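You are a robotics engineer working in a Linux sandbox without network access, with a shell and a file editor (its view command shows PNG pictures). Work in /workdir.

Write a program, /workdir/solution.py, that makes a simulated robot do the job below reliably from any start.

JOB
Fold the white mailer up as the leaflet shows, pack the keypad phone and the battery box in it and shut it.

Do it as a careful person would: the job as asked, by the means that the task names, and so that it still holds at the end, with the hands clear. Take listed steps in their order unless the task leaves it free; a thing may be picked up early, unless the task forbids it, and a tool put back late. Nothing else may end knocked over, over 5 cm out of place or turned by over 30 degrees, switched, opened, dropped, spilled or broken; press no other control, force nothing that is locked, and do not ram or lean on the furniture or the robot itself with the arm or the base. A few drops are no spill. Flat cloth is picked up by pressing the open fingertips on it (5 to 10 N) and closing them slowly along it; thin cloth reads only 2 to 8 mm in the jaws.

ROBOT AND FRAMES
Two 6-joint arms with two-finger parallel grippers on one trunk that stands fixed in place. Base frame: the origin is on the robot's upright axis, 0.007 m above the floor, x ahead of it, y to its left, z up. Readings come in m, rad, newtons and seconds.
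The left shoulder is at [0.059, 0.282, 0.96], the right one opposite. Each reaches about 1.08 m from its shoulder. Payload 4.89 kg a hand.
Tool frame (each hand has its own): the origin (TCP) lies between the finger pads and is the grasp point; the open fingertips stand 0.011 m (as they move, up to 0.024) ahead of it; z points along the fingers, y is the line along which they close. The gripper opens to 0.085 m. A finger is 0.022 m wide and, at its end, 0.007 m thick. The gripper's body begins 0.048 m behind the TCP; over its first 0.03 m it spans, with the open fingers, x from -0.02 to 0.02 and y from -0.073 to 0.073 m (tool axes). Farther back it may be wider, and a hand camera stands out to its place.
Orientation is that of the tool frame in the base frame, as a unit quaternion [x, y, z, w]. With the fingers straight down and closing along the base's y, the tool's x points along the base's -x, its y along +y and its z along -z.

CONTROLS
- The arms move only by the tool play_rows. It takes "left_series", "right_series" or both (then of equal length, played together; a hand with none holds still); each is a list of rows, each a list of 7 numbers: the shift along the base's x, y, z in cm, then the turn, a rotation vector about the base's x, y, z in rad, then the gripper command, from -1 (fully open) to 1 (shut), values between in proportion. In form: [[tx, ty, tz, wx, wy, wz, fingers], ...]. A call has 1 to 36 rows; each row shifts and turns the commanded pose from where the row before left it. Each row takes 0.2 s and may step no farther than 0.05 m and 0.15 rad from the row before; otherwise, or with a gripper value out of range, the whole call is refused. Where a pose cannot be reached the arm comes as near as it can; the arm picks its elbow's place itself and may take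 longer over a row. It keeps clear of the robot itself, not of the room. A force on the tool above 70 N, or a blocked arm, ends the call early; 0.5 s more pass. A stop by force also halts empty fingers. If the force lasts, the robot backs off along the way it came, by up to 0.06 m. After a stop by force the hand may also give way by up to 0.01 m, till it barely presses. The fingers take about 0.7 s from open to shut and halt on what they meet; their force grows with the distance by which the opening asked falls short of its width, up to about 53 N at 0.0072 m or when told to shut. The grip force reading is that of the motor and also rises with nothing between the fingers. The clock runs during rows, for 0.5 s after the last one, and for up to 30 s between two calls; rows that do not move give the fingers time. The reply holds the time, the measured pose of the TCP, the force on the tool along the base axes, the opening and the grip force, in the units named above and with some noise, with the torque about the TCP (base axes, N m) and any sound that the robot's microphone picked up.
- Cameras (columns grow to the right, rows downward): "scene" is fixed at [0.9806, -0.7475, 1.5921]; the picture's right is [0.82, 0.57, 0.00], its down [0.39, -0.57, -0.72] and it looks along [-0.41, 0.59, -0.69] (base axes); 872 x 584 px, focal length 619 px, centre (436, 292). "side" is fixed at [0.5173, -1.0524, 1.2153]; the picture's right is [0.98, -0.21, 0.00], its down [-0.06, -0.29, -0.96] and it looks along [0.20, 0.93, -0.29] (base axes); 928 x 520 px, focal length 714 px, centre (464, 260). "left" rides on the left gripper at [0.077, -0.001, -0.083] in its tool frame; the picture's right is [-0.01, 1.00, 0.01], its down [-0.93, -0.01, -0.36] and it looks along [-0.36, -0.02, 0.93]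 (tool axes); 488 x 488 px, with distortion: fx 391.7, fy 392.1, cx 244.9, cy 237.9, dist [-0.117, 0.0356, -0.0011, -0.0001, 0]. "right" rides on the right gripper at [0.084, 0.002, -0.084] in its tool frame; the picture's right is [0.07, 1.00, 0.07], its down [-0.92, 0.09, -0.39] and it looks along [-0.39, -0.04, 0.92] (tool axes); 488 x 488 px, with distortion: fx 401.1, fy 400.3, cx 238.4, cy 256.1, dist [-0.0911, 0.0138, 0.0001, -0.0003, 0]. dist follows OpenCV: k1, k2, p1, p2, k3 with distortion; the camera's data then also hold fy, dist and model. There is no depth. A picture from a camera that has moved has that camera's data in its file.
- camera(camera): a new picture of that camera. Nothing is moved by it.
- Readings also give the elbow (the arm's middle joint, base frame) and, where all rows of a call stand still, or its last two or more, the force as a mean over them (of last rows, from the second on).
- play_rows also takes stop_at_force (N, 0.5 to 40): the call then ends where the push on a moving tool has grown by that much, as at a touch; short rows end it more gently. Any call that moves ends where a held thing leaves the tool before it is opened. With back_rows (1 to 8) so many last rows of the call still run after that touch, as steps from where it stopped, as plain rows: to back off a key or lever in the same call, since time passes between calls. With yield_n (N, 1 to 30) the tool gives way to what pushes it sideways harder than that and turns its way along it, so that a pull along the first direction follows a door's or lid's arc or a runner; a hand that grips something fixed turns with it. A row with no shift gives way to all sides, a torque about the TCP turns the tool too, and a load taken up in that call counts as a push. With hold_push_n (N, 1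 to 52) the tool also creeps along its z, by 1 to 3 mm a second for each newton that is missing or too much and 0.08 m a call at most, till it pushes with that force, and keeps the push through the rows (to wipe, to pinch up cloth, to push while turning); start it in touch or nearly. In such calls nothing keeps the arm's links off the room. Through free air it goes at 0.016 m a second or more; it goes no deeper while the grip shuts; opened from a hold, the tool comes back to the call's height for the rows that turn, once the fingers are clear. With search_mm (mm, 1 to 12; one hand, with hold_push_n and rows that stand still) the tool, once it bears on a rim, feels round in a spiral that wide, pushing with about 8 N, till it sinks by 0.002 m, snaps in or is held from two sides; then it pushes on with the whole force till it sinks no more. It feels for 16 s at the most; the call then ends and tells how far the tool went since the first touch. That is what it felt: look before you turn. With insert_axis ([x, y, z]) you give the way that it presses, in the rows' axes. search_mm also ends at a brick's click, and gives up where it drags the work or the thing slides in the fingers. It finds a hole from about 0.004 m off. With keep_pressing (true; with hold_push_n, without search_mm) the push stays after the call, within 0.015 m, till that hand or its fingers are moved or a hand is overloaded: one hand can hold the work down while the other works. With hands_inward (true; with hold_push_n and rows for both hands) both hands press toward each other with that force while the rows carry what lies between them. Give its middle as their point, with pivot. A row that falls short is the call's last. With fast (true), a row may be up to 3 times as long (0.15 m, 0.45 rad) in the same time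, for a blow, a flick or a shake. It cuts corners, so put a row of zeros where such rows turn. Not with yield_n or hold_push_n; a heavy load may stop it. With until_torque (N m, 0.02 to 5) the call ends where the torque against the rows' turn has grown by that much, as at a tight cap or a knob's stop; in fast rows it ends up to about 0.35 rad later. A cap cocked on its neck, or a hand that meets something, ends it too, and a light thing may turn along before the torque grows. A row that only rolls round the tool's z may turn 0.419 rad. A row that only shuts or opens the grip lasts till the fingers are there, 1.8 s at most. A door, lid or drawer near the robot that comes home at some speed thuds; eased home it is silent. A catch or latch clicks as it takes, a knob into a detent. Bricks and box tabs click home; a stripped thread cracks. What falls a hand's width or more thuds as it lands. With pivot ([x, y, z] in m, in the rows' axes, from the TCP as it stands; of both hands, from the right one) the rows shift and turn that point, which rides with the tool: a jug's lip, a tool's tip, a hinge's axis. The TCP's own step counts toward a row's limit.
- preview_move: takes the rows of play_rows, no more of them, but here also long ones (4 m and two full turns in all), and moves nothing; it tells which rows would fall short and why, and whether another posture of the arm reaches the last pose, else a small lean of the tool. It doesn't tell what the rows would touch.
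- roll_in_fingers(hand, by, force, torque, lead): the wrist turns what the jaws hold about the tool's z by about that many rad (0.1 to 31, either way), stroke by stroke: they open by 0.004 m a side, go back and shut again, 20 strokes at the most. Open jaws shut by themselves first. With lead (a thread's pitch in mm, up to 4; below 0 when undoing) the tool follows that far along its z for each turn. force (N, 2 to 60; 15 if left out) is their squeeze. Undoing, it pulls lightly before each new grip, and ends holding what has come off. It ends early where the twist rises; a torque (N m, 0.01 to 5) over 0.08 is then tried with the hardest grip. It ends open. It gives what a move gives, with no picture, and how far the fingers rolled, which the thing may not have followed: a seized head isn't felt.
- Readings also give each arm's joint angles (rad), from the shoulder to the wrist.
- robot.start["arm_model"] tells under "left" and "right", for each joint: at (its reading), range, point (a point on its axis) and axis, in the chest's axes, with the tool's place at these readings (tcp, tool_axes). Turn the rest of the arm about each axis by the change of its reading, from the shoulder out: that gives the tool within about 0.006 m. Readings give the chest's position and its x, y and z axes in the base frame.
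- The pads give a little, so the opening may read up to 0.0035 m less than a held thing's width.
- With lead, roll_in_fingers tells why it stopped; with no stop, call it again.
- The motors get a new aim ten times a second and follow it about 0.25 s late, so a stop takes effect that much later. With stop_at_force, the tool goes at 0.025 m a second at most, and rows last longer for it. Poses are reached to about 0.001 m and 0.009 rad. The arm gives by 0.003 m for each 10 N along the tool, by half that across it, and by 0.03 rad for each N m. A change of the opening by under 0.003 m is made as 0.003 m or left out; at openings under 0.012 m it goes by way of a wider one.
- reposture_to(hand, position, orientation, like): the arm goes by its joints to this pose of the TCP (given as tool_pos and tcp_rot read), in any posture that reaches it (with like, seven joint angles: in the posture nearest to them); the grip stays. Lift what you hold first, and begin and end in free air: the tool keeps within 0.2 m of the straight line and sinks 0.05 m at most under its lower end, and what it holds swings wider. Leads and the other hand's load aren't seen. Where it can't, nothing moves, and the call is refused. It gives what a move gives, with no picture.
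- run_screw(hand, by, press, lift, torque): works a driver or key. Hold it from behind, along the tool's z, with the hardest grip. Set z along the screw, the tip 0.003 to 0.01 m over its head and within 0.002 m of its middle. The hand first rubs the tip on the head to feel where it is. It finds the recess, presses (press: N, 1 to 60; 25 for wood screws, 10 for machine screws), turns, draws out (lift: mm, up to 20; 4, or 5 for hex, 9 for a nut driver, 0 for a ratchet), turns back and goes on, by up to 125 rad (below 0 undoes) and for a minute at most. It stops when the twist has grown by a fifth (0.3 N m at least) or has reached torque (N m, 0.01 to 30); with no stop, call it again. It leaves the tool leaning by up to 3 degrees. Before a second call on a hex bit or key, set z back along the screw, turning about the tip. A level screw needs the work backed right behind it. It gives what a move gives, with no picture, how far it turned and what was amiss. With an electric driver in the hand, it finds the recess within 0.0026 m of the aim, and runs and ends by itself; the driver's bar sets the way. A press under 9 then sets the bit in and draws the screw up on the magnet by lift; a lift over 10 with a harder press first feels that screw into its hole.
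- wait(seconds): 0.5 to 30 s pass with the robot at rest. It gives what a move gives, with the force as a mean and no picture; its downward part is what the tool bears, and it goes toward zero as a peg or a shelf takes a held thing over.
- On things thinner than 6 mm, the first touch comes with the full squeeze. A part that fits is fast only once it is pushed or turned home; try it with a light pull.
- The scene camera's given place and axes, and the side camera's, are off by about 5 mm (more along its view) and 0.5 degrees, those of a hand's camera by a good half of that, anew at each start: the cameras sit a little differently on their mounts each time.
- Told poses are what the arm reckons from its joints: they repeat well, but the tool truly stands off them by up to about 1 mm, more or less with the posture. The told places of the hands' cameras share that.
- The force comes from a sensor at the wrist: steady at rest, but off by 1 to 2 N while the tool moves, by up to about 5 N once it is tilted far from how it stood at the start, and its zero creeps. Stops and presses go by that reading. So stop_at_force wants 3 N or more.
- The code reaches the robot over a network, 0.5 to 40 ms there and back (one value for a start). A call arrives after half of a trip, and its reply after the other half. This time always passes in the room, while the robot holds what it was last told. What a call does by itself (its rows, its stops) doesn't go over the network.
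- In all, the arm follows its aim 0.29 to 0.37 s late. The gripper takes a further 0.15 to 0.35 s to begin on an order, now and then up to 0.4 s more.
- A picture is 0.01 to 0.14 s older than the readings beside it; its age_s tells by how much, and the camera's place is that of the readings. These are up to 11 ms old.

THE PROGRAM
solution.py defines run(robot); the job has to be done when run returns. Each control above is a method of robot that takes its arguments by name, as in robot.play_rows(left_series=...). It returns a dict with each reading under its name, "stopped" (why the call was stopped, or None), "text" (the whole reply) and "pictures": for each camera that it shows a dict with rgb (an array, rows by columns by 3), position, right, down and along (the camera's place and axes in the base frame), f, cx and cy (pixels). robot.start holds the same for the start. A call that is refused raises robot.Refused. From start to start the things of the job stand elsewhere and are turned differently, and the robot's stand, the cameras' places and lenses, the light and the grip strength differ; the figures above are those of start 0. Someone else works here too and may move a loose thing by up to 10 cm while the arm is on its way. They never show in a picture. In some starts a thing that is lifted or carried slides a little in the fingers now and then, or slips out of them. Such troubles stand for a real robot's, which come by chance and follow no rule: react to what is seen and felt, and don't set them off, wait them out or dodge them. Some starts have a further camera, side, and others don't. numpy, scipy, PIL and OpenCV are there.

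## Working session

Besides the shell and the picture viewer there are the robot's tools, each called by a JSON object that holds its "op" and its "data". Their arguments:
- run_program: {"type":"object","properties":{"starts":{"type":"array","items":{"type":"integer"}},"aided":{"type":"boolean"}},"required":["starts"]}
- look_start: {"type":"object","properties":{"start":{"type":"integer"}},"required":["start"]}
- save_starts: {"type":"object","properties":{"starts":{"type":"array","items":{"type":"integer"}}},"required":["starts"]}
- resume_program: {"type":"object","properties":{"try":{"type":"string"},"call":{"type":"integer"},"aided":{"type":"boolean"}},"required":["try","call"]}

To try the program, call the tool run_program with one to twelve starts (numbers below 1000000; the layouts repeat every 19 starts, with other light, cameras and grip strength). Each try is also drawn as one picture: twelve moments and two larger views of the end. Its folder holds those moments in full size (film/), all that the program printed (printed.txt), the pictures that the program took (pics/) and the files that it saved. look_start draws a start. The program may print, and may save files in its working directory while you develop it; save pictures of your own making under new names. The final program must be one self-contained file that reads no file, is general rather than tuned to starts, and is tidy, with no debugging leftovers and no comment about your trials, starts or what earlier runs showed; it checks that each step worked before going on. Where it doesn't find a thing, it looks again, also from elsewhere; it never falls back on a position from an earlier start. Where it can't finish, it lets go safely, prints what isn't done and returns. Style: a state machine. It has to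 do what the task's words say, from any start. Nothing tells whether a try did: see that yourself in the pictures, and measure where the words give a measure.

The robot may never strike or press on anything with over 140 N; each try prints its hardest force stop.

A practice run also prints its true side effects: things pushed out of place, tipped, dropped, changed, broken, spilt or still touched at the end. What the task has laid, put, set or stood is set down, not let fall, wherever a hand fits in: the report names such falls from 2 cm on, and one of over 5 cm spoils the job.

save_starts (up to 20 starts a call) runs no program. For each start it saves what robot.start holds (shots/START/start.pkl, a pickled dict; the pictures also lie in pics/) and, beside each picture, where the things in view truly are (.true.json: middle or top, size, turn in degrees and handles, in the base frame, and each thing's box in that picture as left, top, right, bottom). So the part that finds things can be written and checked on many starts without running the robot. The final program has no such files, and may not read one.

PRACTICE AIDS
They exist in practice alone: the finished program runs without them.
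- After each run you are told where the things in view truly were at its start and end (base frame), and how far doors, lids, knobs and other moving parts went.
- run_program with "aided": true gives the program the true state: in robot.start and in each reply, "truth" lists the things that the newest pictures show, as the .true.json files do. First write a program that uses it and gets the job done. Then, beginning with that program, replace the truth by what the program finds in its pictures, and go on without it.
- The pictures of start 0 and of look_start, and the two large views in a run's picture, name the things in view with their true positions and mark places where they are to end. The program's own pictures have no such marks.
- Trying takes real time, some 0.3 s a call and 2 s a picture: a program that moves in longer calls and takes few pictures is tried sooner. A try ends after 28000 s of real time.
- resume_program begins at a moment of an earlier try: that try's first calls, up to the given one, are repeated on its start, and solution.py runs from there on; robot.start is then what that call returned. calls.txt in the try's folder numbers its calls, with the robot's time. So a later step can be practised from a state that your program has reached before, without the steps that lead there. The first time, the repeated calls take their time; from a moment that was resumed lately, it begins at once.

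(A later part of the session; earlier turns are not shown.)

```bash
cd /workdir && ls && wc src/*
```

```text
__pycache__
arms.py
build.py
dev.py
ed.py
exp.py
geo.py
lay.pkl
lay.py
lg
lib.py
maps.py
mk_lay.py
mont.py
pics
pv.py
runs
shots
sm
solution.py
src
src_edge
src_v4
start0
t1.py
t2.py
t_.py
t_blank.py
t_items.py
t_plan.py
t_scan.py
t_table.py
v
vis.py
  243  1059  9450 src/a_core.py
  125   863  6341 src/b_model.py
  243  1505 12269 src/c_vision.py
  124   738  6262 src/d_table.py
  145  1079  8188 src/e_plan.py
  117  1095  7022 src/f_poses.py
  309  1719 15842 src/g_bench.py
  433  2058 20214 src/h_steps.py
  106   441  6622 src/z_dev.py
 1845 10557 92210 total
```

```bash
cd /workdir && cat src/a_core.py src/f_poses.py src/z_dev.py
```

```text
"""Fold a roll-end mailer, pack a phone and a battery box in it, and shut it.

Lengths are in millimetres and angles in degrees; only Rig speaks the robot's units.
"""
import contextlib
import itertools
from collections import Counter, namedtuple

import cv2
import numpy as np
from scipy import ndimage, sparse
from scipy.spatial import cKDTree
from scipy.spatial.transform import Rotation

HANDS = ("left", "right")
OTHER = {"left": "right", "right": "left"}
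HAND_OF_SIDE = {-1: "left", 1: "right"}
RIGHT, BACK, LEFT, FRONT = 0.0, 90.0, 180.0, -90.0


class Trouble(Exception):
    """A step cannot be carried out."""


def sin(a):
    return np.sin(np.radians(a))


def cos(a):
    return np.cos(np.radians(a))


def bearing(v):
    return np.degrees(np.arctan2(v[1], v[0]))


def unit(a):
    return np.array([cos(a), sin(a)])


def wrap(a, period=360.0):
    return (a + period / 2) % period - period / 2


def turn_z(a):
    return np.array([[cos(a), -sin(a), 0.0], [sin(a), cos(a), 0.0], [0.0, 0.0, 1.0]])


# ---------------------------------------------------------------- poses
# A pose is [x, y, z, heading, lean x, lean y, opening]: the point between the fingertips,
# the side on which the hand's camera stands, and the way the hand leans from upright.

class Frame:
    """A level frame on the table."""

    def __init__(self, x, y, z, yaw):
        self.origin = np.array([x, y, z], float)
        self.yaw = float(yaw)
        self.axes = turn_z(yaw)

    def to_base(self, points):
        return np.asarray(points, float) @ self.axes.T + self.origin

    def to_local(self, points):
        """The level coordinates of points."""
        return (np.asarray(points, float)[..., :2] - self.origin[:2]) @ self.axes[:2, :2]

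    def pose(self, tip, heading, lean=(0, 0), opening=0):
        return np.r_[self.to_base(tip), heading + self.yaw, self.axes[:2, :2] @ lean, opening]


def tip_ahead(opening):
    return np.interp(opening, [0, 20, 40, 60, 85], [24, 23.8, 22.3, 18.8, 11])


def tool_of(pose):
    """The TCP's place and the tool's rotation at a pose."""
    swing = Rotation.from_rotvec([-pose[5], pose[4], 0], degrees=True)
    rot = swing * Rotation.from_euler("xz", [180, pose[3]], degrees=True)
    return pose[:3] - rot.apply([0, 0, tip_ahead(pose[6])]), rot


def pose_of(tcp, rot, opening):
    up = rot.apply([0, 0, -1])
    lean = unit(bearing(up)) * np.degrees(np.arctan2(np.hypot(*up[:2]), up[2]))
    swing = Rotation.from_rotvec([-lean[1], lean[0], 0], degrees=True)
    heading = bearing((swing.inv() * rot).apply([1, 0, 0]))
    return np.r_[tcp - up * tip_ahead(opening), heading, lean, opening]


def shifted(pose, by=(0, 0, 0), back=0.0, z=None, opening=None):
    """A pose moved in the base frame, drawn back along the fingers, or given a new height or opening."""
    pose = pose.copy()
    pose[:3] += np.asarray(by) + tool_of(pose)[1].apply([0, 0, -back])
    if z is not None:
        pose[2] = z
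    if opening is not None:
        pose[6] = opening
    return pose


def sole(pose):
    """How far the lowest point of the fingertips lies below the point between them."""
    x, y, z = np.abs(tool_of(pose)[1].as_matrix()[2])
    return 8 * x + (pose[6] / 2 + 5) * y + 3 * (np.hypot(x, z) - z)


# ---------------------------------------------------------------- robot

class Rig:
    """Moves the hands through poses and takes pictures."""

    ROW_TIME, ROWS_PER_CALL, ROW_SHIFT, ROW_TURN = 0.2, 36, 48.0, 0.145

    def __init__(self, robot):
        self.robot = robot
        self.reading = robot.start
        self.aim = {}
        self.clicks = 0
        self.mounts = {name: np.zeros(6) for name in robot.start["pictures"]}
        chest = np.array(robot.start["chest position"])
        self.arm_base = {hand: 1000 * (chest + robot.start["arm_model"][hand]["point"][0])[:2]
                         for hand in HANDS}
        self.shoulder_height = 1000 * chest[2]
        for hand in HANDS:
            self.resync(hand, self.opening(hand))

    def take(self, reading):
        self.reading = reading
        self.clicks += reading["text"].count("click")

    def opening(self, hand):
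        return 1000 * self.reading[hand + "_width"]

    def is_gripping(self, hand):
        return self.opening(hand) > self.aim[hand][6] + 1.2

    def force(self, hand):
        return np.array(self.reading[hand + "_wrist_force"])

    def pose(self, hand, opening=None):
        """The measured pose of a hand."""
        return self.unwound(hand, pose_of(1000 * np.array(self.reading[hand + "_tool_pos"]),
                                          Rotation.from_quat(self.reading[hand + "_tcp_rot"]),
                                          self.opening(hand) if opening is None else opening))

    def resync(self, hand, opening):
        self.aim[hand] = self.pose(hand, opening)

    def easy_heading(self, hand, point):
        """The heading that leaves the wrist in the middle of its range."""
        out = point[:2] - self.arm_base[hand]
        offset = np.degrees(np.arcsin(min(1.0, 133 / np.hypot(*out))))
        return bearing(out) + 180 + (offset if hand == "left" else -offset)

    def unwound(self, hand, pose):
        easy = self.easy_heading(hand, pose)
        return np.r_[pose[:3], easy + wrap(pose[3] - easy), pose[4:]]

    def stretch(self, hand, pose):
        """The share of its full length that the arm needs for a pose."""
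        tcp, rot = tool_of(pose)
        up = rot.apply([0, 0, -1])
        wrist = tcp + 242 * up
        out = unit(self.easy_heading(hand, wrist) - 180)
        pitch = bearing([up[2], up[:2] @ out])
        return np.hypot((wrist[:2] - self.arm_base[hand]) @ out - 100 * cos(pitch),
                        wrist[2] - self.shoulder_height + 100 * sin(pitch)) / 817

    def within_reach(self, hand, pose):
        """The pose, leant toward the arm's base or away from it as far as is needed to reach it."""
        pose = pose.copy()
        for _ in range(90):
            stretch = self.stretch(hand, pose)
            if 0.225 < stretch < 0.98:
                break
            pose[4:6] += 0.5 * np.sign(stretch - 0.5) * unit(self.easy_heading(hand, pose))
        return pose

    def track(self, hand, poses, speed):
        """One pose for each row of the way from the present aim through the given poses."""
        track = [self.aim[hand]]
        for goal in poses:
            start, goal = track[-1], self.unwound(hand, self.within_reach(hand, goal))
            count = max(1, int(np.ceil(np.linalg.norm(goal[:3] - start[:3]) / (speed * self.ROW_TIME))))
            while True:
                leg = np.linspace(start, goal, count + 1)
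                rows = np.array(self.rows(leg))
                excess = max(10 * np.linalg.norm(rows[:, :3], axis=1).max() / self.ROW_SHIFT,
                             np.linalg.norm(rows[:, 3:6], axis=1).max() / self.ROW_TURN)
                if excess <= 1:
                    break
                count = int(np.ceil(count * excess))
            track += list(leg[1:])
        return track

    @staticmethod
    def rows(track):
        tools = [tool_of(pose) for pose in track]
        return [np.r_[(p1 - p0) / 10, (r1 * r0.inv()).as_rotvec(), np.clip(1 - pose[6] / 42.5, -1, 1)].tolist()
                for (p0, r0), (p1, r1), pose in zip(tools, tools[1:], track[1:])]

    @staticmethod
    def nearest_on(track, pose):
        fine = np.vstack([np.linspace(a, b, 30) for a, b in zip(track, track[1:])])
        return fine[np.linalg.norm(fine[:, :6] - pose[:6], axis=1).argmin()]

    def trim(self, hand):
        """In free air, let the reckoned aim drift toward where the hand is measured to be."""
        self.aim[hand] = 0.85 * self.aim[hand] + 0.15 * self.pose(hand, self.aim[hand][6])

    def move(self, hand, *poses, **options):
        return self.move_hands({hand: poses}, **options)

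    def move_hands(self, ways, speed=240.0, still=0, **options):
        """Play the hands' ways together; True if they were followed to the end."""
        tracks = {hand: self.track(hand, poses, speed) for hand, poses in ways.items()}
        length = max(map(len, tracks.values())) + still
        for track in tracks.values():
            track += [track[-1]] * (length - len(track))
        for first in range(0, length - 1, self.ROWS_PER_CALL):
            parts = {hand: track[first:first + self.ROWS_PER_CALL + 1] for hand, track in tracks.items()}
            series = {hand + "_series": self.rows(part) for hand, part in parts.items()}
            self.take(self.robot.play_rows(**series, **options))
            cut_short = self.reading["stopped"] or "out of reach" in self.reading["text"]
            for hand, part in parts.items():
                self.aim[hand] = part[-1]
                if "on the row's line" in self.reading["text"]:
                    self.aim[hand] = self.nearest_on(part, self.pose(hand, part[-1][6]))
                elif cut_short:
                    self.resync(hand, part[-1][6])
            if cut_short:
                for hand in set(HANDS) - set(ways):
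                    if self.reading["stopped"]:
                        self.resync(hand, self.aim[hand][6])
                return False
        return True

    def wait(self, seconds):
        self.take(self.robot.wait(seconds=seconds))

    def look(self, camera):
        return View(camera, self.robot.camera(camera=camera)["pictures"][camera], self.mounts[camera])


# ---------------------------------------------------------------- hand poses at the mailer
# A side is -1 for the mailer's left, which the left hand works, and 1 for its right.

class Poses:
    """Where the fingertips go for each fold, given the mailer's frame and the angles of its folds."""

    def __init__(self, box):
        self.box = box
        self.folds = dict.fromkeys(PANELS, 0.0)

    def is_rolled(self, *sides):
        return all(self.folds["outer", side] > 80 for side in sides)

    def aside(self, side):
        """Where a hand waits beside the mailer, with its camera on it."""
        tip = (side * 200, -40, 270) if self.is_rolled(-1, 1) else (side * 180, -70, 200)
        return self.box.pose(tip, FRONT, (side * 32, -8))

    def pitched(self, pose, y, z, angle):
        """A pose turned toward the front about a line that runs along the mailer's x."""
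        tcp, rot = tool_of(pose)
        pivot = self.box.to_base((0, y, z))
        turn = Rotation.from_rotvec(angle * self.box.axes[:, 0], degrees=True)
        return pose_of(pivot + turn.apply(tcp - pivot), turn * rot, pose[6])

    def at_front_edge(self, side, angle, squeeze):
        """The edge of the shut fingertips on the cut edge of the front wall, pushed toward its crease."""
        y, z = (WALL_Y, CARD / 2) + (WALL_H - squeeze) * unit(angle) + CARD / 2 * unit(angle - 90)
        return self.box.pose((side * 26, -y - 5, z), FRONT + side * 90)

    def pushing(self, out, across, hinge, angle, radius, lean=0.0, side_lean=0.0):
        """The pose in which the shut fingertips' corner lies against the outside of a panel folded to an angle.

        Flat, the panel runs from its hinge (distance, height) in the direction out.
        """
        corner = hinge + radius * unit(angle) + (CARD / 2 + 3) * unit(angle - 90)
        reach, height = corner - 3 * unit(90 - lean) + 8 * unit(-lean)
        sideways = np.abs(unit(out + 90))
        return self.box.pose((*(reach * unit(out) + across * sideways), height), FRONT if out == BACK else out,
                             lean * unit(out) + side_lean * sideways)

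    def under_flap(self, side, angle):
        """Fingertips hooked under the side of the tuck flap, with lid and back wall raised to an angle."""
        y, z = (WALL_Y, 6) + 185 * unit(angle) + np.interp(angle, [0, 90, 130], [0, 12, 6]) * unit(angle - 90)
        x, lean = np.interp(angle, [70, 120], [62, 20]), np.interp(angle, [70, 120], [40, 15])
        return self.box.pose((side * x, y, z), FRONT, (side * lean, np.interp(angle, [50, 80, 120], [0, 10, 0])))

    def behind_ear(self, wall, side, angle):
        """The pose in which the shut fingertips touch the foot of an ear that is folded to an angle."""
        if wall == "front":
            end, radius = -1, 36
            lean = np.interp(angle, [0, 60, 110, 160], [10, 25, 25, 15]), np.interp(angle, [0, 160], [-14, 8])
        else:
            end, radius = 1, np.interp(angle, [20, 90], [42, 36])
            lean = np.interp(angle, [20, 110, 160], [42, 28, 15]), np.interp(angle, [0, 90, 160], [0, -10, -16])
        normal = unit(angle - 90)
        x, y = (EAR_X, -WALL_Y) + radius * unit(angle) + (4.5 + np.abs(normal) @ (5, 8)) * normal
        pose = self.box.pose((side * x, -end * y, CARD + 3), FRONT, (side * lean[0], lean[1]))
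        return shifted(pose, (0, 0, sole(pose)))

    def behind_side(self, side, angle):
        """Shut fingertips against the far end of a side's panels, which rise to 90 degrees and then bend over."""
        lean = np.interp(angle, [15, 50, 110, 170], [0, 20, 15, 5])
        if angle <= 90:
            point = (SIDE_X, CARD / 2) + 111 * unit(angle)
        else:
            point = (SIDE_X, CARD / 2 + WALL_H) + np.interp(angle, [90, 170], [52, 48]) * unit(angle)
        x, z = point + np.interp(angle, [0, 60, 90, 135, 170], [18, 13, 10, 8, 7]) * unit(angle - 90)
        y = np.interp(angle, [14, 35, 90], [-48, -38, 10])
        return self.box.pose((side * x, y, z), FRONT, (side * lean, np.interp(angle, [30, 80], [-40, -35])))

    def astride_side(self, side, angle, slack):
        """One finger outside a side's outer wall, the other on its inner wall, which hangs in by an angle.

        Toward the end the inner finger draws upward, which helps the tabs over the floor.
        """
        lean, radius = np.interp(angle, [-10, 10, 60, 85], [4, 8, 8, 0]), np.interp(angle, [10, 55, 90], [42, 46, 33])
        inner = (SIDE_X - TOP_W, CARD / 2 + WALL_H) - radius * unit(angle) + CARD / 2 * unit(angle + 90)
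        opening = (SIDE_X + CARD / 2 + slack - inner[0]) / cos(lean)
        x, z = inner + opening / 2 * unit(-lean)
        return self.box.pose((side * x, 12, z + 5), FRONT, (side * lean, -35), opening)

    def before_lid(self, side, angle):
        """Shut fingertips against the inside of the lid, which leans back from upright by an angle."""
        return self.pushing(FRONT, side * 20, (-WALL_Y - 2, WALL_H + CARD / 2), 90 + angle, 88, 20 - 0.4 * angle, side * 8)

    def swung(self, pose, lid, flap=0.0):
        """A pose given for the upright lid and flap, as it goes along when they fold by these angles."""
        return self.pitched(self.pitched(pose, WALL_Y, RIM_Z + LID_L, flap), WALL_Y, RIM_Z, lid)

    def astride_flap(self, side, depth, opening, lid, flap=0.0):
        """Fingers over the flap's end by a depth."""
        pose = self.box.pose((side * 38, WALL_Y, RIM_Z + LID_L + FLAP_L - depth), FRONT + side * 90, (side * 8, 0), opening)
        return self.swung(pose, lid, flap)

    def behind_wing(self, side, angle, lid):
        """Shut fingertips against a wing of the lid that is folded to an angle."""
        lean = np.interp(angle, [20, 110, 160], [35, 28, 15]), np.interp(angle, [0, 90, 160], [0, -10, -16])
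        normal = unit(angle - 90)
        x, y = (WING_X, -WALL_Y) + 37 * unit(angle) + (4.5 + np.abs(normal) @ (5, 8)) * normal
        return self.swung(self.box.pose((side * x, -y, RIM_Z + 58), FRONT, (side * lean[0], lean[1])), lid)

    def astride_lid(self, side, lid, flap, lean, slack=0.0, widest=70.0):
        """The front fingertip on the outside of the flap, the back one a slack behind the lid."""
        crease = (WALL_Y, RIM_Z) + LID_L * unit(90 + lid)
        front = crease + 34 * unit(90 + lid + flap) + (CARD / 2 + 5 * max(cos(lid + flap - lean), 0)) * unit(lid + flap)
        opening = min(widest, (CARD / 2 + slack - (front - crease) @ unit(lid)) / cos(lean - lid))
        y, z = front + opening / 2 * unit(lean)
        return self.box.pose((0, y, z), FRONT + side * 90, (side * 3, -lean), opening)

    def on_lid(self, side, lid, distance, opening, lean):
        """The back fingertip on the outside of the lid, at a distance from its hinge."""
        touch = (WALL_Y, RIM_Z) + distance * unit(90 + lid) + CARD / 2 * unit(lid)
        y, z = touch + (5 if opening == 0 else -opening / 2) * unit(lean)
        return self.box.pose((0, y, z), FRONT + side * 90, (side * 3, -lean), opening)
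import sys, pickle, time
np.set_printoptions(suppress=True, precision=1, linewidth=200)
SHORT={'front wall':'F','back wall':'B','lid':'L','tuck flap':'T','left front ear':'lfe','right front ear':'rfe','left back ear':'lbe','right back ear':'rbe','left outer wall':'lo','right outer wall':'ro','left wall top':'lt','right wall top':'rt','left inner wall':'li','right inner wall':'ri','left lid wing':'lw','right lid wing':'rw'}
class Spy:
    def __init__(s,robot):
        s.r=robot; s.start=robot.start; s.Refused=robot.Refused; s.n=0; s.T={}; s.fresh={}; s.take(robot.start); s.frame=None; s.job=None; s.shown={}
    def take(s,r):
        s.fresh={t['name']:t for t in r.get('truth',[])}; s.T.update(s.fresh)
    def __getattr__(s,name):
        def call(**kw):
            r=getattr(s.r,name)(**kw); s.n+=1; s.take(r)
            if name=='camera' and getattr(s.job,'box',None):
                j=s.job; c=kw['camera']
                pickle.dump(dict(camera=c,picture=r['pictures'][c],mount=j.rig.mounts[c].copy(),truth=dict(s.T),box=(*j.box.origin,j.box.yaw),folds=dict(j.folds),state=j.state,aim=dict(j.rig.aim)),open(f'v{s.n:03d}_{c}.pk','wb'))
            return r
        return call
    def true_frame(s,z=None):
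        m=s.T['white mailer']; return Frame(*(1000*np.array(m['centre'][:2])),1000*m['foot_top_z'][0] if z is None else z,m['yaw'])
    def angle(s,k): return s.T['white mailer '+[a for a,b in SHORT.items() if b==k][0]]['now']
    def log(s,rig,hands,tag):
        r=rig.reading; fr=getattr(s.job,'box',None) or s.frame or Frame(0,0,0,0); out=f"#{s.n} t{r['t']:.0f} {tag}"
        f3=lambda v,d=1:','.join(f'{x:.{d}f}' for x in v)
        for h in HANDS:
            F=rig.force(h)@fr.axes
            if h in hands:
                p=rig.pose(h,rig.aim[h][6]); out+=f" {h[0].upper()}({f3((p[:3]-fr.origin)@fr.axes,0)}) e({f3((p-rig.aim[h])[:3]@fr.axes,0)}) F({f3(F,0)})"+(f" w{rig.opening(h):.0f}" if rig.opening(h)>1 else '')
            elif np.linalg.norm(F)>4: out+=f" {h[0]}F({f3(F,0)})"
        if 'white mailer' in s.fresh:
            m=s.T['white mailer']; b=f"box({f3((1000*np.array(m['centre'])-fr.origin)@fr.axes,0)} {wrap(m['yaw']-fr.yaw):.0f}/{m['tilt']})"
            if s.shown.get('box')!=b: out+=' '+b
            s.shown['box']=b
        for k,v in SHORT.items():
            t=s.fresh.get('white mailer '+k)
            if t and abs(t['now']-s.shown.get(v,0))>0.5: out+=f" {v}={t['now']:.0f}"; s.shown[v]=t['now']
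        extra=[('touch' if 'as much as was asked' in l else l[:160]) for l in r['text'].split('\n') if not l.startswith(('left_','right_','chest','t:','left joints allow','right joints allow'))]
        print(out.replace('-0,','0,').replace('-0)','0)'),*extra)
def spy_on():
    move=Rig.move_hands; wait=Rig.wait
    def caller():
        f=sys._getframe(2)
        while f.f_code.co_name in('move','move_hands','go','go_both','both','press_on'): f=f.f_back
        return f.f_code.co_name
    def move_hands(rig,ways,**kw):
        ok=move(rig,ways,**kw)
        if not globals().get('QUIET'): rig.robot.log(rig,ways,caller())
        return ok
    def wait2(rig,t):
        wait(rig,t); rig.robot.log(rig,(),'wait')
    Rig.move_hands=move_hands; Rig.wait=wait2
    obs=Bench.observe; note=Bench.note_items; fm=follow_mailer; ps=plan_slide; last={}
    def fm2(*a):
        t=time.process_time(); r=fm(*a); last.update(s=r[2],t=time.process_time()-t); return r
    def ps2(*a):
        r=ps(*a); g=r[1][-1][1][-1] if r[1] else a[0]
        print('> plan',a[0].origin,round(wrap(a[0].yaw)),r[0],[('d' if c is None else 'c')+str(len(fr)) for c,fr in r[1]],g.origin[:2].round(),round(wrap(g.yaw))); return r
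    globals().update(follow_mailer=fm2,plan_slide=ps2)
    def obs2(job,*free):
        try: return obs(job,*free)
        finally:
            spy=job.rig.robot; out=f"> obs sup {last['s']:.2f} {last['t']:.1f}s"
            if 'white mailer' in spy.T:
                tf=spy.true_frame(); out+=f" err {tf.to_local(job.box.origin)} {wrap(job.box.yaw-tf.yaw):.1f}"
            for k in free:
                if k in job.folds:
                    t=spy.T.get('white mailer '+TN.get(k,''),{}).get('now'); out+=f" {SHORT.get(TN.get(k),k)}={job.folds[k]:.0f}"+('' if t is None else f"/{t:.0f}"+'!!'*(abs(t-job.folds[k])>8))
                    if 'trust' in CONF and t is not None and abs(t-job.folds[k])>8: job.folds[k]=t
            print(out,*job.packed)
    def note2(job,views):
        r=note(job,views); out='  items'
        for n in r:
            it=job.items[n]; t=job.rig.robot.T.get({'phone':'keypad phone'}.get(n,n)); out+=f" {n[:5]} {it.frame.origin[:2].round()} {it.length:.0f}x{it.width:.0f}"
            if t: out+=f" err {it.frame.to_local(1000*np.array(t['centre'])).round()} {wrap(it.frame.yaw-t['yaw'],90):.0f}"
        print(out); return r
    Bench.observe=obs2; Bench.note_items=note2
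TN={'front':'front wall','back':'back wall','lid':'lid','flap':'tuck flap'}
for _s,_n in((-1,'left'),(1,'right')):
    for _k,_v in(('front ear','front ear'),('back ear','back ear'),('outer','outer wall'),('top','wall top'),('inner','inner wall'),('wing','lid wing')): TN[_k,_s]=_n+' '+_v
def load_job(spy):
    if 'load' in CONF:
        import glob
        t,n=CONF['load'].split(':'); d=Unpick(open(glob.glob(f'/workdir/runs/{t}/s{int(n):03d}_*.pkl')[-1],'rb')).load()
        job=Job.__new__(Job); job.__dict__=d; job.rig.robot=spy; spy.n=int(n)
    else: job=Job(spy)
    spy.job=job; return job
class Pick(pickle.Pickler):
    def persistent_id(s,o): return o.__name__ if isinstance(o,type) and o.__name__ in('Rig','Frame','View','Chart','Table','Item','Stage') else None
class Unpick(pickle.Unpickler):
    def persistent_load(s,n): return globals()[n]
def save_job(spy,job):
    job.rig.robot=None
    with open(f's{spy.n:03d}_{job.state}.pkl','wb') as f: Pick(f).dump(job.__dict__)
    job.rig.robot=spy
def run(robot):
    sys.stdout=open('log.txt','w',buffering=1); t0=time.time(); print('begin',time.strftime('%X'))
    spy=Spy(robot); spy_on()
    try:
        if 'exp' in CONF:
            exec(open('/workdir/'+CONF['exp']).read(),globals()); experiment(spy)
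        else:
            job=load_job(spy)
            if 'state' in CONF: job.state=CONF['state']
            while job.state and job.state!=CONF.get('until'):
                print('==',job.state,spy.n); job.advance(); save_job(spy,job)
    except Exception:
        import traceback; print(' < '.join(f'{f.name}:{f.lineno}' for f in traceback.extract_tb(sys.exc_info()[2])[::-1]),repr(sys.exc_info()[1])[:300])
    print('real',round(time.time()-t0),time.strftime('%X'))
```

```bash
cd /workdir && cat src/g_bench.py
```

```text
# ---------------------------------------------------------------- skills

CARRY_LIFT = 24.0


class Bench(Poses):
    """What is known of the work, and the looks and moves that several states share."""

    def __init__(self, robot):
        self.rig = Rig(robot)
        super().__init__(Frame(np.mean(UPRIGHT_REACH), 0, self.rig.shoulder_height - 200, FRONT))
        self.table = None
        self.items = {}
        self.packed = set()
        self.pressing = set()

    # ---- moving

    def go(self, hand, *poses, **options):
        self.go_both({hand: poses}, **options)

    def go_both(self, ways, **options):
        if not self.rig.move_hands(ways, **options):
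            raise Trouble("a hand did not get through: " + str(self.rig.reading["stopped"] or "out of reach"))
        for hand in ways:
            if self.rig.aim[hand][2] > self.box.origin[2] + 68 and np.linalg.norm(self.rig.force(hand)) < 2.5:
                self.rig.trim(hand)

    def press_on(self, hand, *poses, **options):
        """Follow poses along which card may slip between the fingers.

        The robot takes that for a loss and stops, which also ends the other hand's press; both are taken up again.
        """
        rig, other, poses = self.rig, OTHER[hand], list(poses)
        press = rig.aim[other]
        for _ in range(6):
            if rig.move(hand, *poses, **options):
                return
            if "left the tool" not in str(rig.reading["stopped"]):
                break
            passed = np.argmin([np.linalg.norm(pose[:3] - rig.aim[hand][:3]) for pose in poses])
            poses = poses[min(passed + 1, len(poses) - 1):]
            if rig.aim[other][2] > press[2] + 5:
                rig.move(other, press, speed=40)
        raise Trouble("a hand did not get through: " + str(rig.reading["stopped"] or "out of reach"))

    def way_to(self, hand, pose, clearance):
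        """Up to a height over the table, across, and down to the pose."""
        aim, level = self.rig.aim[hand], self.box.origin[2] + clearance
        return [shifted(aim, z=max(aim[2], level)), shifted(pose, z=max(pose[2], level)), pose]

    def step_aside(self, *sides, clearance=100):
        ways = {HAND_OF_SIDE[side]: self.way_to(HAND_OF_SIDE[side], self.aside(side), clearance) for side in sides}
        self.go_both(ways, still=1)

    def rest(self, *hands):
        """Draw hands back in front of their shoulders."""
        poses = {hand: np.r_[self.rig.arm_base[hand] + (290, 0), self.rig.shoulder_height + 100, 180, 0, 0, 0]
                 for hand in hands}
        self.go_both({hand: self.way_to(hand, pose, 240) for hand, pose in poses.items()})

    def nearer_side(self, point):
        return min((-1, 1), key=lambda side: np.linalg.norm(point[:2] - self.rig.arm_base[HAND_OF_SIDE[side]]))

    def feel_top(self, hand, pose):
        """Lower the fingertips from a pose until they touch; the height of what they met."""
        if self.rig.move(hand, shifted(pose, (0, 0, -35)), speed=12, stop_at_force=4):
            raise Trouble("the fingers did not find the table")
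        return self.rig.pose(hand, pose[6])[2] - sole(pose)

    # ---- looking

    def fixed_views(self):
        return [self.rig.look(camera) for camera in self.rig.mounts if camera not in HANDS]

    def look_at(self, hand, target, distance, turn=0.0, lean=0.0, opening=0.0):
        """Bring a hand's camera over the target and take a picture."""
        heading = self.rig.easy_heading(hand, target) + turn
        pose = np.r_[target, heading, lean * unit(heading), opening]
        for _ in range(40):
            pose[:3] = target + tool_of(pose)[1].apply([0.3 * distance - 80, 0, 107 - 0.95 * distance])
            if self.rig.stretch(hand, pose) < 0.95:
                break
            pose[4:6] += unit(heading - turn)
        self.go(hand, *self.way_to(hand, pose, 235 if self.folds["back"] > 45 else 100), still=1)
        return self.rig.look(hand)

    def overview(self, hand, target):
        """A wide picture of the table round the target, or as near it as the arm easily gets."""
        out = target[:2] - self.rig.arm_base[hand]
        near = self.rig.arm_base[hand] + np.clip(np.hypot(*out), 480, 780) * unit(bearing(out))
        self.rest(OTHER[hand])
        return self.look_at(hand, np.r_[near, target[2]], 520, lean=12, opening=85)

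    def view_table(self, side, depth=220):
        """A wide picture of the table to one side of the mailer."""
        edge = self.table.edges[0]
        target = edge.to_base((edge.to_local(self.box.origin)[0] + side * 330, depth, 0))
        return self.overview(HAND_OF_SIDE[side], target)

    def note_items(self, views):
        """Note where the views first show each thing to pack; returns the names of those seen."""
        seen = {}
        for name, view in itertools.product(ITEM_LENGTHS, views):
            item = name not in seen and find_item(view, name, self.box.origin[2], self.table)
            if item:
                seen[name] = item
        self.items.update(seen)
        return set(seen)

    def locate(self, name):
        """Find a thing where it was last seen or, failing that, anywhere on the table."""
        def looks():
            if name in self.items:
                spot = self.items[name].frame.origin
                yield [self.look_at(HAND_OF_SIDE[self.choose_grasp(self.items[name])[0]], spot, 370, opening=85)]
            for hand in HANDS:
                yield [self.overview(hand, self.box.origin)]
            for depth, side in itertools.product((120, 360), (-1, 1)):
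                yield [self.view_table(side, depth), *self.fixed_views()]

        if not any(name in self.note_items(views) for views in looks()):
            raise Trouble(f"the {name} is not to be seen")
        return self.items[name]

    def observe(self, *free):
        """Bring the mailer's place, the named folds and its contents up to date; returns how far it has moved."""
        views = [self.rig.look(hand) for hand in HANDS if self.rig.aim[hand][2] > self.box.origin[2] + 65]
        box, folds, support = follow_mailer(views + self.fixed_views(), self.box, self.folds, free)
        if support < 0.4:
            raise Trouble("the mailer is not to be seen")
        moved = np.linalg.norm(box.origin - self.box.origin) + 2 * abs(wrap(box.yaw - self.box.yaw))
        self.box, self.folds = box, folds
        if self.is_rolled(-1, 1):
            self.packed |= {name for name in ITEM_LENGTHS for view in views if lies_inside(view, name, box)}
        return moved

    # ---- holding the mailer

    def bear_down(self, side, touch, force, clearance, swerve=0.0):
        """Go past the pose of first touch until the arm's give makes the force; then ease the sideways load."""
        rig, hand = self.rig, HAND_OF_SIDE[side]
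        above = shifted(touch, self.box.axes @ (side * swerve, 0, 35))
        self.go(hand, *self.way_to(hand, above, clearance), still=2)
        unloaded = rig.force(hand)
        self.pressing.add(side)
        self.go(hand, shifted(touch, (0, 0, 12)), shifted(touch, (0, 0, -force / 2.1)), speed=40, still=2)
        self.go(hand, shifted(rig.aim[hand], (0.28, 0.28, 0) * (rig.force(hand) - unloaded)))

    def hold(self, side, x, y, lean=22, force=30, turn=0, clearance=90):
        """Press the flat card onto the table with one hand's shut fingertips."""
        pose = self.box.pose((side * x, y, CARD), FRONT + side * turn, (side * lean, 0))
        pose = self.rig.within_reach(HAND_OF_SIDE[side], pose)
        self.bear_down(side, shifted(pose, (0, 0, sole(pose))), force, clearance)

    def hold_floor(self, side):
        """Press the floor panel flat against the weight of the lid, unless that hand does so already."""
        if side not in self.pressing:
            self.hold(side, 40, 18, clearance=140)
            self.folds["floor"] = 0

    def hold_rim(self, side):
        """Press the box onto the table by the top of a side wall, unless that hand does so already."""
        if side not in self.pressing:
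            pose = self.box.pose((side * (SIDE_X + 5), -15, RIM_Z), FRONT + side * 90, (side * 17, 0))
            self.bear_down(side, pose, 32, 110, swerve=12)

    def let_go(self, side):
        """Unload a hand, if it presses, along the way in which it is loaded, and lift it."""
        if side in self.pressing:
            self.pressing.remove(side)
            hand = HAND_OF_SIDE[side]
            unloaded = np.r_[self.rig.pose(hand, 0)[:3], self.rig.aim[hand][3:]]
            self.go(hand, unloaded, shifted(unloaded, (0, 0, 12)), speed=50)

    def grip_front(self, side):
        """Take the front wall by its upper edge and keep it upright."""
        hand = HAND_OF_SIDE[side]

        def at(y, z, opening):
            return self.box.pose((side * 45, y, z), FRONT + side * 90, (side * 12, 0), opening)

        self.go(hand, *self.way_to(hand, at(-WALL_Y - 6, 75, 32), 80), still=1)
        self.go(hand, at(-WALL_Y - 4, 30, 32), at(-WALL_Y, 30, 14), at(-WALL_Y, 30, 0), speed=80, still=3)

    def release(self, side, opening=30, lift=50):
        """Open the fingers that grip a wall, and draw them off it."""
        hand = HAND_OF_SIDE[side]
        self.press_on(hand, shifted(self.rig.aim[hand], opening=opening), still=2)
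        self.press_on(hand, shifted(self.rig.aim[hand], (0, 0, lift)), speed=120)

    def grip_flap(self, side, depth):
        hand, angles = HAND_OF_SIDE[side], (self.folds["lid"], self.folds["flap"])
        self.go(hand, *self.way_to(hand, self.astride_flap(side, -20, 36, *angles), 235), still=1)
        self.go(hand, *(self.astride_flap(side, depth, opening, *angles) for opening in (20, 0)), speed=100, still=3)

    def release_flap(self, side, depth):
        hand = HAND_OF_SIDE[side]
        self.press_on(hand, shifted(self.rig.aim[hand], opening=26), still=2)
        self.press_on(hand, shifted(self.rig.aim[hand], back=depth + 25), speed=150)
        self.step_aside(side, clearance=240)

    def square_back_wall(self, side):
        """Push the back wall upright from behind, by a wing of the lid."""
        def at(x, y):
            return self.box.pose((side * x, y, 122), FRONT, (side * 40, 0))

        hand = HAND_OF_SIDE[side]
        self.go(hand, at(175, 95))
        self.go(hand, at(112, 95), at(112, 52), speed=90, still=6)
        self.go(hand, at(112, 95), at(190, 95), speed=140)

    def bend_lid_back(self, side):
        """Bend the lid so that it stays leaning back, out of the packing hand's way."""
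        hand = HAND_OF_SIDE[side]
        way = [self.before_lid(side, angle) for angle in range(-12, 49, 12)]
        self.go(hand, shifted(way[0], self.box.axes @ (0, -40, 0)), still=2)
        self.go(hand, *way, speed=90, still=10)
        self.go(hand, *way[::-1], self.aside(side), speed=160)
        self.folds["lid"] = -20

    # ---- carrying things

    def way_in(self, side, item):
        """The points, in the mailer's frame, by which a side's hand brings a thing round the lid to the box."""
        x, y = self.box.to_local(item.frame.origin)
        return [(side * 200, y), (side * 200, 0)] if y > 0 else [min(np.hypot(x, y), 190) * unit(bearing((x, y)))]

    def choose_grasp(self, item):
        """The side, the heading and the lean along the thing with which its long sides are best reached."""
        def awkwardness(grasp):
            side, heading, lean = grasp
            hand, pose = HAND_OF_SIDE[side], item.frame.pose((0, 0, 4), heading, (lean, 0))
            strain = abs(self.rig.stretch(hand, pose) - 0.6)
            twist = abs(wrap(pose[3] - self.rig.easy_heading(hand, pose)))
            across = -side * self.box.to_local(pose)[0] if self.is_rolled(-1, 1) else side * pose[1]
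            gate = self.box.to_base((*self.way_in(side, item)[-1], 0))
            over_floor = self.is_rolled(-1, 1) and self.table.depth(gate) < 0
            return 180 * max(strain - 0.375, 0) + 0.2 * abs(lean) + twist / 2000 + (across + 250 * over_floor) / 800

        return min(itertools.product((-1, 1), (RIGHT, LEFT), range(-36, 37, 3)), key=awkwardness)

    def over_item(self, grasp, frame, height, opening):
        side, heading, lean = grasp
        pose = self.rig.within_reach(HAND_OF_SIDE[side], frame.pose((0, 0, 4), heading, (lean, 0), opening))
        return shifted(pose, z=frame.origin[2] + max(height, sole(pose) + 2))

    def grip_gently(self, hand, width):
        """Shut the fingers step by step until they meet something."""
        for opening in np.arange(width + 3, ITEM_WIDTHS[0], -3.2):
            self.go(hand, shifted(self.rig.aim[hand], opening=opening), still=1)
            if self.rig.is_gripping(hand):
                return
        raise Trouble("there was nothing between the fingers")

    def pick(self, name, grasp):
        """Take a thing by its long sides and lift it just clear of what else lies on the table."""
        hand = HAND_OF_SIDE[grasp[0]]
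        clearance = 235 if self.is_rolled(-1, 1) else 100
        for _ in range(3):
            aimed_at = self.items[name].frame
            self.go(hand, *self.way_to(hand, self.over_item(grasp, aimed_at, 90, 85), clearance), still=1)
            self.note_items([self.rig.look(hand)])
            item, clearance = self.items[name], 90
            if np.linalg.norm(item.frame.origin - aimed_at.origin) < 12:
                break
        opening = min(85, item.width + 22)
        self.go(hand, self.over_item(grasp, item.frame, 32, opening), speed=150)
        self.go(hand, self.over_item(grasp, item.frame, 4, opening), speed=25, stop_at_force=8)
        self.grip_gently(hand, item.width)
        self.go(hand, shifted(self.rig.aim[hand], (0, 0, CARRY_LIFT)), speed=60)

    def set_down(self, hand, lowest):
        """Lower the carried thing until it rests, or to a height over the table, and open the fingers a little."""
        rig = self.rig
        rig.move(hand, shifted(rig.aim[hand], z=self.box.origin[2] + lowest), speed=20, stop_at_force=4)
        self.press_on(hand, shifted(rig.aim[hand], (0, 0, 1), opening=min(85, rig.opening(hand) + 7)), still=2)
        self.go(hand, shifted(rig.aim[hand], (0, 0, 70)))

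    def shift_item(self, name, taken):
        """Put a thing where an upright hand reaches it and it is clear of the taken points."""
        side, *_ = grasp = self.choose_grasp(self.items[name])
        hand = HAND_OF_SIDE[side]
        self.rest(OTHER[hand])
        self.pick(name, grasp)
        item, held = self.items[name], self.rig.aim[hand]
        others = [other for key, other in self.items.items() if key != name and key not in self.packed]
        spot = free_spot(item, others, taken, self.table, self.rig.arm_base, side)
        turned = Frame(*spot.origin, spot.yaw - item.frame.yaw)
        self.go(hand, turned.pose((0, 0, held[2] - spot.origin[2]), held[3], held[4:6], held[6]), speed=150)
        self.set_down(hand, 1)
        item.frame = spot

    def withdraw(self):
        """Set down what is carried, let go of the card, and draw both hands back along their fingers."""
        rig = self.rig
        for side in sorted((-1, 1), key=lambda side: side in self.pressing):
            hand = HAND_OF_SIDE[side]
            with contextlib.suppress(Trouble):
                self.let_go(side)
                if rig.is_gripping(hand) and rig.opening(hand) > ITEM_WIDTHS[0]:
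                    self.set_down(hand, 1)
                elif rig.aim[hand][6] > 0 or rig.is_gripping(hand):
                    self.press_on(hand, shifted(rig.aim[hand], opening=min(85, rig.opening(hand) + 14)), still=2)
                if rig.aim[hand][2] < self.box.origin[2] + 190:
                    self.press_on(hand, shifted(rig.aim[hand], back=70), speed=80, still=2)
            rig.resync(hand, rig.aim[hand][6])
```

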